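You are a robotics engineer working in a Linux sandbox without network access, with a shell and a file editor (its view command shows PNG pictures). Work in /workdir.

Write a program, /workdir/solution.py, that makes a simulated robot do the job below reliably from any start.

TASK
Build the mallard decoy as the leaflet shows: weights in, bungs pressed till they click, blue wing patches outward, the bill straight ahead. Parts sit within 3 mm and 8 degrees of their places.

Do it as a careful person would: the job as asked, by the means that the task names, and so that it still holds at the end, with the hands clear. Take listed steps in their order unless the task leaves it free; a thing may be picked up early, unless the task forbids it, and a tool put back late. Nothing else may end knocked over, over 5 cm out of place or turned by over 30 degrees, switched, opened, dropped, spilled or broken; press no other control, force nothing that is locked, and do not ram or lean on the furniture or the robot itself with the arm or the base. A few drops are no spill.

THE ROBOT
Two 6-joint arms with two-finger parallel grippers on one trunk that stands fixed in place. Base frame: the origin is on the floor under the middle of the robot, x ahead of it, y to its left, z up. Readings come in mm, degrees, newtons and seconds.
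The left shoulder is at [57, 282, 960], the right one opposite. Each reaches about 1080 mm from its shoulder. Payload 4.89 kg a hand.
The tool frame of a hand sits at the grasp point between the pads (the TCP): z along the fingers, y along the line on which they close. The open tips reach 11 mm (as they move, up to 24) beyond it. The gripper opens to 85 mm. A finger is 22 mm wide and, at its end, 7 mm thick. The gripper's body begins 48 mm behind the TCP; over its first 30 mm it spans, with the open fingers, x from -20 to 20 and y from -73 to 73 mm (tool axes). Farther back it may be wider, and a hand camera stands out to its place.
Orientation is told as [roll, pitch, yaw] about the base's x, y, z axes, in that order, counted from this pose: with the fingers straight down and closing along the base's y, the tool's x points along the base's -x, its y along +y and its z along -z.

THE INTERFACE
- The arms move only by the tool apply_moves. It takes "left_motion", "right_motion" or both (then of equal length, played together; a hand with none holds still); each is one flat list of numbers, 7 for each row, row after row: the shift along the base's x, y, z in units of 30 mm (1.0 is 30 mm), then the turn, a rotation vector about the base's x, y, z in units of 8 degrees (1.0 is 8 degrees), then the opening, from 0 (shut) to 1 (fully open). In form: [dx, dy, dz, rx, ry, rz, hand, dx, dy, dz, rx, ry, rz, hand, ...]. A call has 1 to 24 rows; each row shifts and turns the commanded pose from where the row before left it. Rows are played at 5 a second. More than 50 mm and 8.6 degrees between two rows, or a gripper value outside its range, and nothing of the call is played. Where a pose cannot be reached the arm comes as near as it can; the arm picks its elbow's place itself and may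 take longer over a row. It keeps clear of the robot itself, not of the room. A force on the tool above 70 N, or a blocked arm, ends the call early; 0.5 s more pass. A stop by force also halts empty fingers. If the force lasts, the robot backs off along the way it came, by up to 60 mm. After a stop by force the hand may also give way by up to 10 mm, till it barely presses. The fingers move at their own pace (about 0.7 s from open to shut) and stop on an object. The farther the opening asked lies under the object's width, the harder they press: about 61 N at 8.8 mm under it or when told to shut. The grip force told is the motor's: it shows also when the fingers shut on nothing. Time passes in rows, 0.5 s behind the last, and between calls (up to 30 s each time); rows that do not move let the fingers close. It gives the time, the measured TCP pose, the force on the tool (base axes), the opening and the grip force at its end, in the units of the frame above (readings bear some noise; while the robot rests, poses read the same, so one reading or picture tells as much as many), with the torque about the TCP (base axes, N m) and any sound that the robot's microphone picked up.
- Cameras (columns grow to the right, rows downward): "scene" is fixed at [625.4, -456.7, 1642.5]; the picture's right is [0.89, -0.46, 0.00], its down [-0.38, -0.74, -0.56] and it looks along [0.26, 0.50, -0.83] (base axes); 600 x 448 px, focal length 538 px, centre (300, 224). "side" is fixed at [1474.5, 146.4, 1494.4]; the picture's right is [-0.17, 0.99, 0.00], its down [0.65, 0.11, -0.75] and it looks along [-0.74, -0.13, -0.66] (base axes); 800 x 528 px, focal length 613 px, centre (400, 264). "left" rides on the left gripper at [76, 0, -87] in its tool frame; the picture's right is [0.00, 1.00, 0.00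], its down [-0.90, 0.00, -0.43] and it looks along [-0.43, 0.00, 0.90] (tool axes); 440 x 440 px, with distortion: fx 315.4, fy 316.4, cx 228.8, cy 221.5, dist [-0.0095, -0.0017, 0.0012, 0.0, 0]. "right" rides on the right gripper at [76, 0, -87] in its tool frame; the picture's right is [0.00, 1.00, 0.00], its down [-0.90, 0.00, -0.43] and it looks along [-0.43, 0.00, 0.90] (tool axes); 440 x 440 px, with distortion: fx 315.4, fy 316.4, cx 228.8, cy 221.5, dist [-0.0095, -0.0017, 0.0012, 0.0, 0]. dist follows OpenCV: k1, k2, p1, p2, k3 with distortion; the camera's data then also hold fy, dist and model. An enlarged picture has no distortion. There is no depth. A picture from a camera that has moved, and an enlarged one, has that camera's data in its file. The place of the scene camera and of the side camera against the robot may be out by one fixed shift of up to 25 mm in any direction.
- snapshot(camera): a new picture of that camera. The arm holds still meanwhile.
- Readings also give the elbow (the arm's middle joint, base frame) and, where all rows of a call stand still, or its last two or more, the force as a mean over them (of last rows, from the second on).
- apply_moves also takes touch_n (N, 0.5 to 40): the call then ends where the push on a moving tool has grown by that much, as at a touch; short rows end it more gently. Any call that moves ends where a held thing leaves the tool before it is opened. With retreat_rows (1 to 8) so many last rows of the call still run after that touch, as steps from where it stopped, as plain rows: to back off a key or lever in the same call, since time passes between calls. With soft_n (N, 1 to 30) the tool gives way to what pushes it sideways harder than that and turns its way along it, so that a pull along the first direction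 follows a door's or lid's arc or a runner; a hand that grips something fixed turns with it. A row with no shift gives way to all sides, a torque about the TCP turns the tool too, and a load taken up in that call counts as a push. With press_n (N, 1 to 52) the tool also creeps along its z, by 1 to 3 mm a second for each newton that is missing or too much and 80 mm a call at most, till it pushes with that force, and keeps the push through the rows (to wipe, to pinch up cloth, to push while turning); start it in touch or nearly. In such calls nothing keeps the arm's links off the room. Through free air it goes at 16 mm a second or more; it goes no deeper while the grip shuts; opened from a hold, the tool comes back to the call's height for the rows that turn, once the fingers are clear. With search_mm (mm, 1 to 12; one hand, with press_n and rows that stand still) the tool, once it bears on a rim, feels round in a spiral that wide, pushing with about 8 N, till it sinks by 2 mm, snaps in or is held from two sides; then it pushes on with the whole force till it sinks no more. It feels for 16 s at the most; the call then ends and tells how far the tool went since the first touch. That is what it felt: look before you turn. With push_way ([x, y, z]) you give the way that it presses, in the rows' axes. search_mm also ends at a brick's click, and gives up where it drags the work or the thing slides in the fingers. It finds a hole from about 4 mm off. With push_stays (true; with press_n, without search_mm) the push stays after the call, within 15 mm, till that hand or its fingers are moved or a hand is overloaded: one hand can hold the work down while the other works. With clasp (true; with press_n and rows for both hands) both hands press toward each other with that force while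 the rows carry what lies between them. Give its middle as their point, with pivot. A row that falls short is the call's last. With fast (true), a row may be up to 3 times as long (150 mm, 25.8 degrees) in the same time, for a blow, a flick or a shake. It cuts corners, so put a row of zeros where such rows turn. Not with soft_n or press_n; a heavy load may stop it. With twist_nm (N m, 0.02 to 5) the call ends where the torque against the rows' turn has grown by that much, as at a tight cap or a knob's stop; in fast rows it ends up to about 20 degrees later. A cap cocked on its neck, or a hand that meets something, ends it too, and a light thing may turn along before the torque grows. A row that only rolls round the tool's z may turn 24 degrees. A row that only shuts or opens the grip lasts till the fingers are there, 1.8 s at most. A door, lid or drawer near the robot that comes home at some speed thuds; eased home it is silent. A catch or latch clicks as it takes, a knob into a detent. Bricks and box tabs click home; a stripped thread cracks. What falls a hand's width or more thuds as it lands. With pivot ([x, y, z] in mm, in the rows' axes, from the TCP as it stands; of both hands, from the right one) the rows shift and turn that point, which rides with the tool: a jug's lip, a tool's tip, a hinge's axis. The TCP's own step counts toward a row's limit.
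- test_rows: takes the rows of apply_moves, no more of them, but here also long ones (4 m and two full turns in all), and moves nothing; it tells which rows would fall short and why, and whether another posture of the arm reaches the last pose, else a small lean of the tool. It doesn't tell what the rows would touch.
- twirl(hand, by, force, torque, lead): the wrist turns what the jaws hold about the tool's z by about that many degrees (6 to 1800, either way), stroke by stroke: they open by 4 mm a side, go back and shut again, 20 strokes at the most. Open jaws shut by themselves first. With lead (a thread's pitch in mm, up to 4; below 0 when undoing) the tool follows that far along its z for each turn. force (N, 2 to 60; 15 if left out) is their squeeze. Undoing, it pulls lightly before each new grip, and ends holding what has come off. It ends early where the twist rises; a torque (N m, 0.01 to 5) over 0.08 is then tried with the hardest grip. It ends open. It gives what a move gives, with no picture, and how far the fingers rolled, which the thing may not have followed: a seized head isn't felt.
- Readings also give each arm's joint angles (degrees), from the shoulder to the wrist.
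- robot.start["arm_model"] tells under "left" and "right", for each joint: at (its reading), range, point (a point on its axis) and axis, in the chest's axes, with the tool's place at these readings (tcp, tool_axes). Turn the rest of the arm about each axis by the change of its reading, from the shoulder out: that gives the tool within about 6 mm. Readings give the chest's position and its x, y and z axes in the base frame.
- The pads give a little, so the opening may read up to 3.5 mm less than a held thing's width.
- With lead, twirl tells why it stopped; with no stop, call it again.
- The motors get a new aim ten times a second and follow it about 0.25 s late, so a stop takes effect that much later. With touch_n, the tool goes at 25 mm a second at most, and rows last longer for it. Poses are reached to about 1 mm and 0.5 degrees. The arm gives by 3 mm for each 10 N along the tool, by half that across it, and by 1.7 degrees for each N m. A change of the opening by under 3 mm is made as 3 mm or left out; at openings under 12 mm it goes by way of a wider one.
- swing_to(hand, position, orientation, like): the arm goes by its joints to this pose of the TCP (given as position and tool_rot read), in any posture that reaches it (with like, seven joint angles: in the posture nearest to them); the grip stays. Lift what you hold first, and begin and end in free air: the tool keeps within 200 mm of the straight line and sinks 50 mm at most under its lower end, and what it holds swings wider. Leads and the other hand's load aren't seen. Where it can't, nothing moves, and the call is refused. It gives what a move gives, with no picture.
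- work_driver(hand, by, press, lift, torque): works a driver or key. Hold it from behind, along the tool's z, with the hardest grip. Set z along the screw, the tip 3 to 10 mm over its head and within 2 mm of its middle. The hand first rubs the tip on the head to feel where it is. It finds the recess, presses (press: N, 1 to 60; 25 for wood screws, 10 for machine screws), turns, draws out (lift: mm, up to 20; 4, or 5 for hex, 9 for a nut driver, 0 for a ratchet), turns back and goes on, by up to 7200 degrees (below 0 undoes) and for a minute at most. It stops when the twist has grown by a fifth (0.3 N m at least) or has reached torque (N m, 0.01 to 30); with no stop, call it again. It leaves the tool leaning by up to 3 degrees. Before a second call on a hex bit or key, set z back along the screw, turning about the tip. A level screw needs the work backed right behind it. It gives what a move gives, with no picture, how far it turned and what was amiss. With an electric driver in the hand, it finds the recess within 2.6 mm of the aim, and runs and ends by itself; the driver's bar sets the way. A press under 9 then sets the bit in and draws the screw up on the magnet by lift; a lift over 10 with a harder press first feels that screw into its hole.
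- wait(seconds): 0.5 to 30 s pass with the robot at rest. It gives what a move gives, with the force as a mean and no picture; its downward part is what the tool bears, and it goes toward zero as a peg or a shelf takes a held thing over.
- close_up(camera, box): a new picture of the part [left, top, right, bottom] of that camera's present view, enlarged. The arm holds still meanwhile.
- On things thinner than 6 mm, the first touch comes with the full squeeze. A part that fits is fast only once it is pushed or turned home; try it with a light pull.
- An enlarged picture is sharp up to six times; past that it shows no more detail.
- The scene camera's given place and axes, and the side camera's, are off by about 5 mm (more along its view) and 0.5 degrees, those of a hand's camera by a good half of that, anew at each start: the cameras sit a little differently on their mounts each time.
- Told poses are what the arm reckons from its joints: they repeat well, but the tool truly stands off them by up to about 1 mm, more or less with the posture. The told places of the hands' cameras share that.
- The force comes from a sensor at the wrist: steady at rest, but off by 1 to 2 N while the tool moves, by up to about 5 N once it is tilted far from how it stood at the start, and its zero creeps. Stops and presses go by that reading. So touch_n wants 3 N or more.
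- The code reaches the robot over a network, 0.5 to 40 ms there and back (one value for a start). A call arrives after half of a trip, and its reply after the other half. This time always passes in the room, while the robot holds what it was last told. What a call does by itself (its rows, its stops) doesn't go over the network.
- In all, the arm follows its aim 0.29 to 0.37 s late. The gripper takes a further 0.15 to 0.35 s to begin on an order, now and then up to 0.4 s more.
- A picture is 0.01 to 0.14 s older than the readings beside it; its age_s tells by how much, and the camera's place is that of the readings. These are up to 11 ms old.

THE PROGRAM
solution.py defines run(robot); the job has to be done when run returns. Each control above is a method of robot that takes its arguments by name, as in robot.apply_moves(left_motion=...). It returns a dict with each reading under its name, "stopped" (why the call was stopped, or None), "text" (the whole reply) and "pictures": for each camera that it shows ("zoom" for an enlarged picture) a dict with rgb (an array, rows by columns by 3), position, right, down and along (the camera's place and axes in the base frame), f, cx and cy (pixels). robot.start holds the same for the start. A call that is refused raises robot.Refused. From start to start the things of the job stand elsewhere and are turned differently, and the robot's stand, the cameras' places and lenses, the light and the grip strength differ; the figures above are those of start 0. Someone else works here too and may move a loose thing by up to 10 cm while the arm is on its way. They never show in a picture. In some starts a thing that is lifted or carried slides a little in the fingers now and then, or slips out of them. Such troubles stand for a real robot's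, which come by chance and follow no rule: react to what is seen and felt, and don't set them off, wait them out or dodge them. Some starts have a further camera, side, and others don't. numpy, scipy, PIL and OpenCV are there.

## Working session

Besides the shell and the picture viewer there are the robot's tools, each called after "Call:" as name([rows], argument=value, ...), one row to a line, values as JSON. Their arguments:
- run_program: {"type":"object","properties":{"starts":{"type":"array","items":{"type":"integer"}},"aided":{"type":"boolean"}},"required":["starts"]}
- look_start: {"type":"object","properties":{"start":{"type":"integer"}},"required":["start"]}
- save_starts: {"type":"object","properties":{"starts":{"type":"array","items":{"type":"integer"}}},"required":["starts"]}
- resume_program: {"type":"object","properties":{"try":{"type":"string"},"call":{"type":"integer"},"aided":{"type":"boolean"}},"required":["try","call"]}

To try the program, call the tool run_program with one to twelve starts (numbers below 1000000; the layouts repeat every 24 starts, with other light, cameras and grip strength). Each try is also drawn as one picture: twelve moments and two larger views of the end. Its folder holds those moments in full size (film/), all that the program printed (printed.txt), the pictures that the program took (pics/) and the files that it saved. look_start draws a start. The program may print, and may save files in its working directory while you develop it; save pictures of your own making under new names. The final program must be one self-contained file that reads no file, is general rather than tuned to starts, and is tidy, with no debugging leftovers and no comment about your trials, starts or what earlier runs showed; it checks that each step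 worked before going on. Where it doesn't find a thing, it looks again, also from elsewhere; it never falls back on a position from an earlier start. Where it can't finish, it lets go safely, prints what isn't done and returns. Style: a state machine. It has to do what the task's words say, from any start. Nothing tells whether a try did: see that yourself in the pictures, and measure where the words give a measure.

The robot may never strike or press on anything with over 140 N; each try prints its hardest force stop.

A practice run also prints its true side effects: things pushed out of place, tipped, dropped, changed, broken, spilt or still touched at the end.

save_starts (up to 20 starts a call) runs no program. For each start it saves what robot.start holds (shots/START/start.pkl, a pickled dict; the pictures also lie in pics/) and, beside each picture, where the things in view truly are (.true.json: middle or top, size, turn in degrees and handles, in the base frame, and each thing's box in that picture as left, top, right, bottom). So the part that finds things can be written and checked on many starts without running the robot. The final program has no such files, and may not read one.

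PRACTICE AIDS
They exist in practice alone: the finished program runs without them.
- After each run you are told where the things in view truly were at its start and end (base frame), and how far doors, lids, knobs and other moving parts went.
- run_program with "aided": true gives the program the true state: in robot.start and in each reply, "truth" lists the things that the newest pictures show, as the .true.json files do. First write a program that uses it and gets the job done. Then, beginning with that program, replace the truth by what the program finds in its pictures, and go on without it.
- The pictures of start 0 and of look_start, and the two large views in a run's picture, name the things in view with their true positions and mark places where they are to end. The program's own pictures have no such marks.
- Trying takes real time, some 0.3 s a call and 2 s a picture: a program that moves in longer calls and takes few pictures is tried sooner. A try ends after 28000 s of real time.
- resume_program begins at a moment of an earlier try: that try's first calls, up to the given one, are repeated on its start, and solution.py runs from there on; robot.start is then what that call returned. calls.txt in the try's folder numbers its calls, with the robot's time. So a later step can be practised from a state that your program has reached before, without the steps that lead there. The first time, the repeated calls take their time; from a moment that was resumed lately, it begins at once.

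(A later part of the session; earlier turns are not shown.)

View /tmp/m.png

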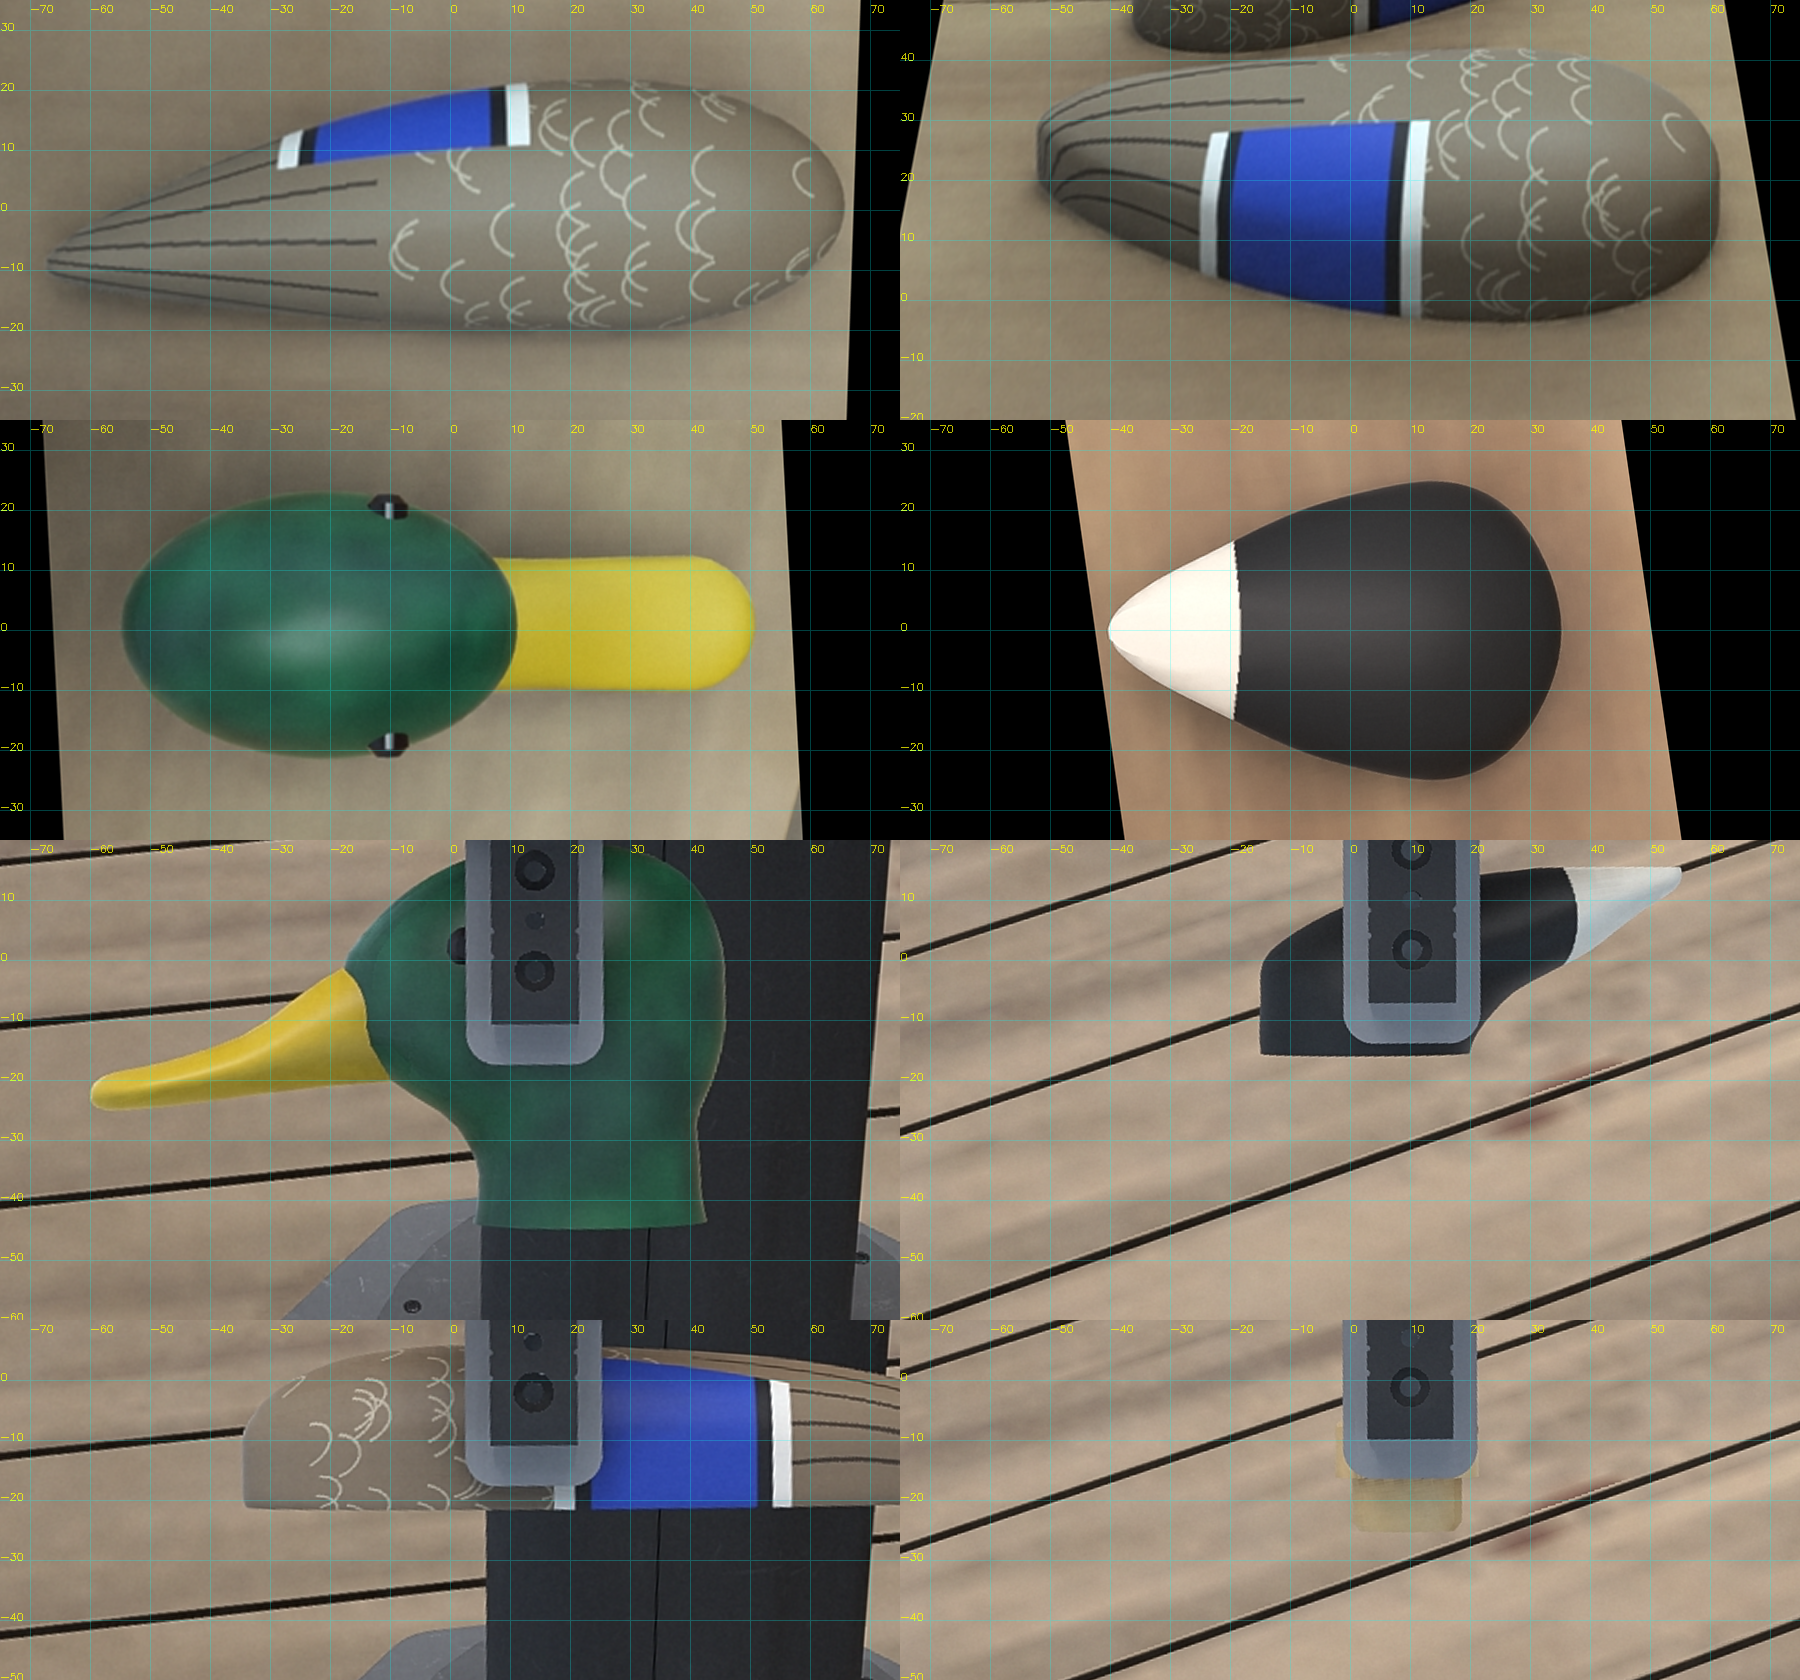

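View /tmp/m2.png

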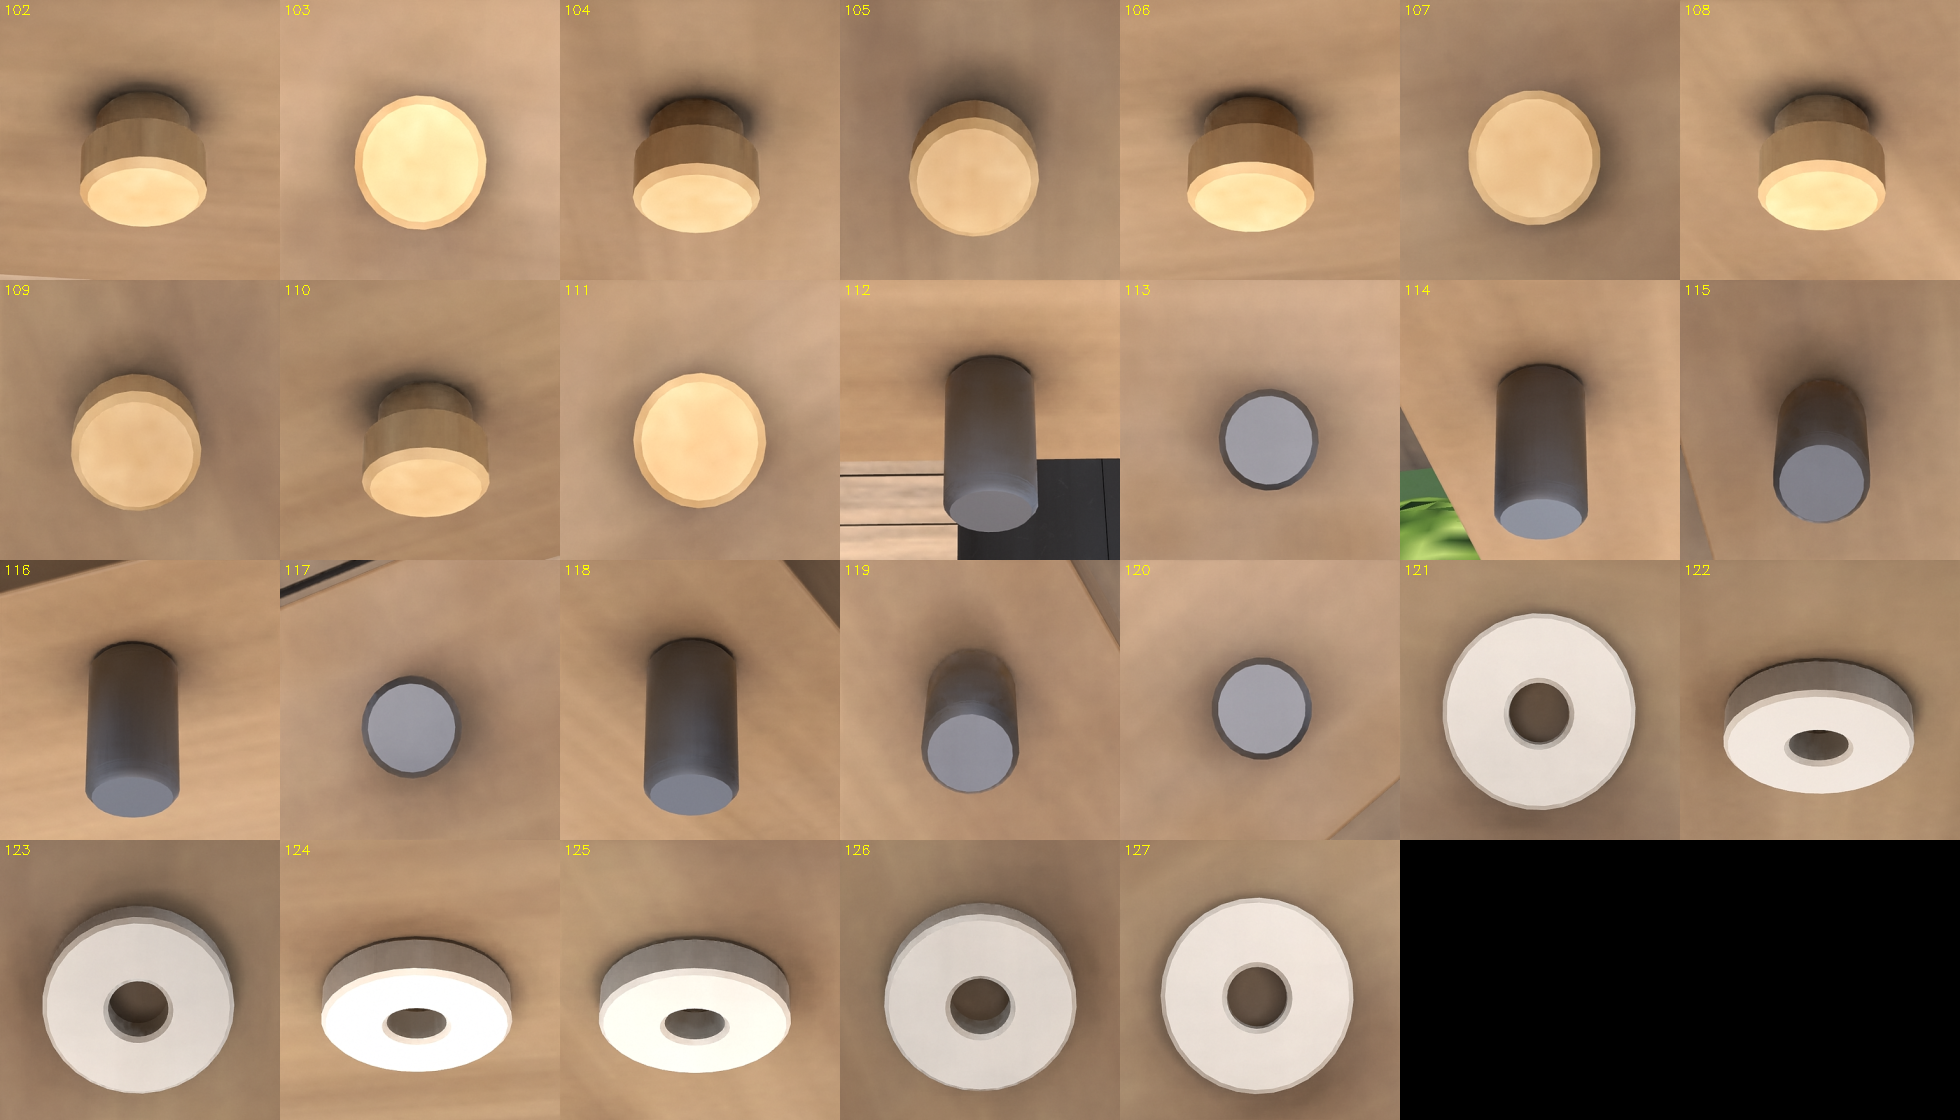

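```bash
cd /workdir; ls; ls dev runs; cat dev/base.py
```

```text
dev
pics
runs
shots
solution.py
start0
dev:
base.py
body.res
body2.res
common3.py
e1.py
e2.py
e3.py
e4.py
fbody.py
fbody2.py
ffing.py
fing.res
fitlib.py
m9.res
mont.py
vz.py

runs:
002_start0
003_start15
004_start0
005_start9
006_start9
007_start0
007_start12
007_start2
007_start3
import time, pickle
import numpy as np, cv2
from scipy.spatial.transform import Rotation as Rot
np.set_printoptions(precision=2, suppress=True, linewidth=200)
DOWN = np.diag([-1.0, 1.0, -1.0])
SIDE = {'left': 1, 'right': -1}
def rot(axis, deg):
    return Rot.from_rotvec(np.radians(deg) * np.eye(3)['xyz'.index(axis)]).as_matrix()
def pose(R=np.eye(3), p=(0, 0, 0)):
    T = np.eye(4); T[:3, :3] = R; T[:3, 3] = p; return T
def tool(p, yaw=0, tilt=0, way=0):
    """fingers lean by tilt toward heading way"""
    return pose(rot('z', way) @ rot('y', -tilt) @ rot('z', yaw - way) @ DOWN, p)
def ik(hand, T):
    s = SIDE[hand]; T = np.asarray(T)
    z = T[..., :3, 2]; W = T[..., :3, 3] - 242 * z - [60, s * 420, 960]
    rr = np.hypot(W[..., 0], W[..., 1]); rho = np.sqrt(np.maximum(rr**2 - 134**2, 1))
    phi = np.arctan2(W[..., 1], W[..., 0]) + s * np.arctan2(134, rho)
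    er = np.stack([np.cos(phi), np.sin(phi), 0 * phi], -1); el = np.stack([-np.sin(phi), np.cos(phi), 0 * phi], -1)
    a = np.cross(z, el); a /= np.linalg.norm(a, axis=-1, keepdims=True)
    ar = (a * er).sum(-1); r1 = rho - 100 * ar; h1 = W[..., 2] - 100 * a[..., 2]
    c = (r1**2 + h1**2 - 425**2 - 392**2) / (2 * 425 * 392)
    e = np.arccos(np.clip(c, -1, 1))
    q2 = np.arctan2(r1, h1) - np.arctan2(392 * np.sin(e), 425 + 392 * np.cos(e))
    q5 = q2 + e + np.pi / 2 - np.arctan2(ar, a[..., 2])
    q6 = np.pi / 2 + s * np.arcsin(np.clip((z * el).sum(-1), -1, 1))
    q7 = -s * np.arctan2((T[..., :3, 1] * a).sum(-1), -(T[..., :3, 0] * a).sum(-1))
    return np.degrees(np.stack([-s * phi, q2, 0 * e, e, q5, q6, q7], -1)), np.hypot(r1, h1)
def tcp(r, hand):
    return pose(Rot.from_euler('xyz', r[hand + '_tool_rot'], degrees=True).as_matrix() @ DOWN, r[hand + '_position'])
class Bot:
    def __init__(s, robot):
        s.robot = robot; s.r = robot.start; s.cmd = {h: tcp(s.r, h) for h in SIDE}; s.op = {h: min(1, s.r[h+'_grip_width']/85) for h in SIDE}; s.shots = []
        s.truth = robot.start.get('truth')
    def move(s, hand, *Ts, op=None, step=45, turn=8, still=0, show=False, **kw):
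        rows = []; cur = s.cmd[hand]; op = s.op[hand] if op is None else op
        for T in Ts:
            d = T[:3, 3] - cur[:3, 3]; w = Rot.from_matrix(T[:3, :3] @ cur[:3, :3].T).as_rotvec(degrees=True)
            n = int(max(1, np.ceil(np.linalg.norm(d) / step), np.ceil(np.linalg.norm(w) / turn)))
            rows += [[*(d / n / 30), *(w / n / 8), op]] * n; cur = T
        rows += [[0] * 6 + [op]] * still
        for i in range(0, len(rows), 24):
            t0 = time.time()
            s.r = s.robot.apply_moves(**{hand + '_motion': [float(v) for r in rows[i:i + 24] for v in r]}, **kw)
            if s.r['stopped']: break
        s.op[hand] = op
        s.cmd[hand] = tcp(s.r, hand) if (s.r['stopped'] or kw) else cur
        if show or s.r['stopped']: print('--', hand, 'stopped', s.r['stopped'], '|', s.line(hand), '|', s.extra())
        return s.r
    def extra(s):
        return [l for l in s.r['text'].split('\n') if not l.startswith(('left_', 'right_', 'chest', 'time_s'))]
    def line(s, h):
        r = s.r
        return f"t{r['time_s']} p{r[h+'_position']} r{r[h+'_tool_rot']} F{r[h+'_ft_force']} M{r[h+'_ft_torque']} w{r[h+'_grip_width']} g{r[h+'_gripper_force']} q{r[h+'_joint angles']}"
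    def shot(s, cam, box=None, tag=''):
        r = s.robot.snapshot(camera=cam) if box is None else s.robot.close_up(camera=cam, box=[int(v) for v in box])
        p = dict(r['pictures'][cam if box is None else 'zoom']); p['cam'] = cam; p['tag'] = tag; p['box'] = box
        p['tcp'] = {h: tcp(s.r, h) for h in SIDE}; p['w'] = {h: s.r[h + '_grip_width'] for h in SIDE}; p['truth'] = r.get('truth')
        s.shots.append(p); return p
    def save(s, name):
        pickle.dump(s.shots, open(name, 'wb'))
def project(p, X):
    d = np.asarray(X, float) - p['position']; z = d @ p['along']; x = d @ p['right'] / z; y = d @ p['down'] / z
    if 'dist' in p and p['dist'] is not None:
        k1, k2, p1, p2, k3 = p['dist']; r2 = x * x + y * y; g = 1 + k1 * r2 + k2 * r2 * r2
        x, y = x * g + 2 * p1 * x * y + p2 * (r2 + 2 * x * x), y * g + p1 * (r2 + 2 * y * y) + 2 * p2 * x * y
    return np.stack([p['cx'] + p['f'] * x, p['cy'] + p.get('fy', p['f']) * y], -1)
def handcam(T):
    R = T[:3, :3]
    return dict(position=R @ [76.5, 0, -87] + T[:3, 3], right=R @ [0, 1, 0], down=R @ [-0.9025, 0, -0.4307], along=R @ [-0.4307, 0, 0.9025], f=315.4, cx=228.8, cy=221.5)
def aim(c, dist, yaw, tilt=0, way=0, up=0):
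    """tool pose whose camera sees c at dist, `up` degrees above the picture's centre"""
    T = tool((0, 0, 0), yaw, tilt, way); k = handcam(T)
    d = k['along'] * np.cos(np.radians(up)) - k['down'] * np.sin(np.radians(up))
    T[:3, 3] = np.asarray(c) - dist * d - k['position']; return T
def boxof(T, c, rad):
    k = handcam(T); u = project(k, c); h = max(37, rad * 315 / ((np.asarray(c) - k['position']) @ k['along']))
    h = min(h, 219); u = np.clip(u, h, 440 - h)
    return [u[0] - h, u[1] - h, u[0] + h, u[1] + h]
def tip(w):
    return 10.6 + np.sqrt(57.15**2 - (w / 2 - 5.34)**2) - 43.42
def fk(hand, q):
    s = SIDE[hand]; q = np.radians(q); phi = -s * q[0]
    er = np.array([np.cos(phi), np.sin(phi), 0]); el = np.array([-np.sin(phi), np.cos(phi), 0]); ez = np.array([0, 0, 1.])
    d = lambda a: er * np.sin(a) + ez * np.cos(a)
    a = d(q[1] + q[3] - q[4] + np.pi / 2)
    W = np.array([60, s * 420, 960]) - s * 134 * el + 425 * d(q[1]) + 392 * d(q[1] + q[3]) + 100 * a
    dl = s * (q[5] - np.pi / 2); z = np.cross(el, a) * np.cos(dl) + el * np.sin(dl)
    ps = -s * q[6]; x0 = -a; y0 = np.cross(z, x0); x = x0 * np.cos(ps) + y0 * np.sin(ps)
    return pose(np.stack([x, np.cross(z, x), z], 1), W + 242 * z)
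def okpose(h, T):
    q, r = ik(h, T); return r < 806 and abs(q[6]) < 172 and 25 < q[5] < 155 and q[3] < 150 and -50 < q[4] < 260
def jmove(b, h, T, **kw):
    q0 = ik(h, b.cmd[h])[0]; q1 = ik(h, T)[0]; n = int(np.abs(q1 - q0).max() / 15) + 1
    Ts = [fk(h, q0 + (q1 - q0) * (i + 1) / n) for i in range(n)]
    for i in range(n):
        t = (i + 1) / n; Ts[i][:3, 3] = b.cmd[h][:3, 3] * (1 - t) + T[:3, 3] * t
    return b.move(h, *Ts, **kw)
def up(T, dz):
    T = T.copy(); T[2, 3] += dz; return T
def toz(T, z):
    T = T.copy(); T[2, 3] = z; return T
def via(b, h, T, z=960, **kw):
    if b.cmd[h][2, 3] < z - 1: b.move(h, toz(b.cmd[h], z))
    jmove(b, h, toz(T, max(z, T[2, 3])), **kw)
    return b.move(h, T, still=2, **kw)
def fingers(b, h):
    for op in (1, 0.5, 0.12):
        b.move(h, op=op, still=3)
        w = b.r[h + '_grip_width']; T = b.cmd[h]
        for s in ((-1, 1) if op > .2 else (0,)):
            c = T[:3, :3] @ [0, s * (w / 2 + 3), tip(w) - 14] + T[:3, 3]
            b.shot(h, boxof(T, c, 27), tag='finger')
    b.move(h, op=1, still=1)
def park(b, h):
    via(b, h, tool((450, SIDE[h] * 450, 1080)))
def radial(h, c):
    s = SIDE[h]; d = np.array(c[:2]) - [60, s * 420]
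    return np.degrees(np.arctan2(d[1], d[0]) + s * np.arcsin(134 / np.hypot(*d)))
```

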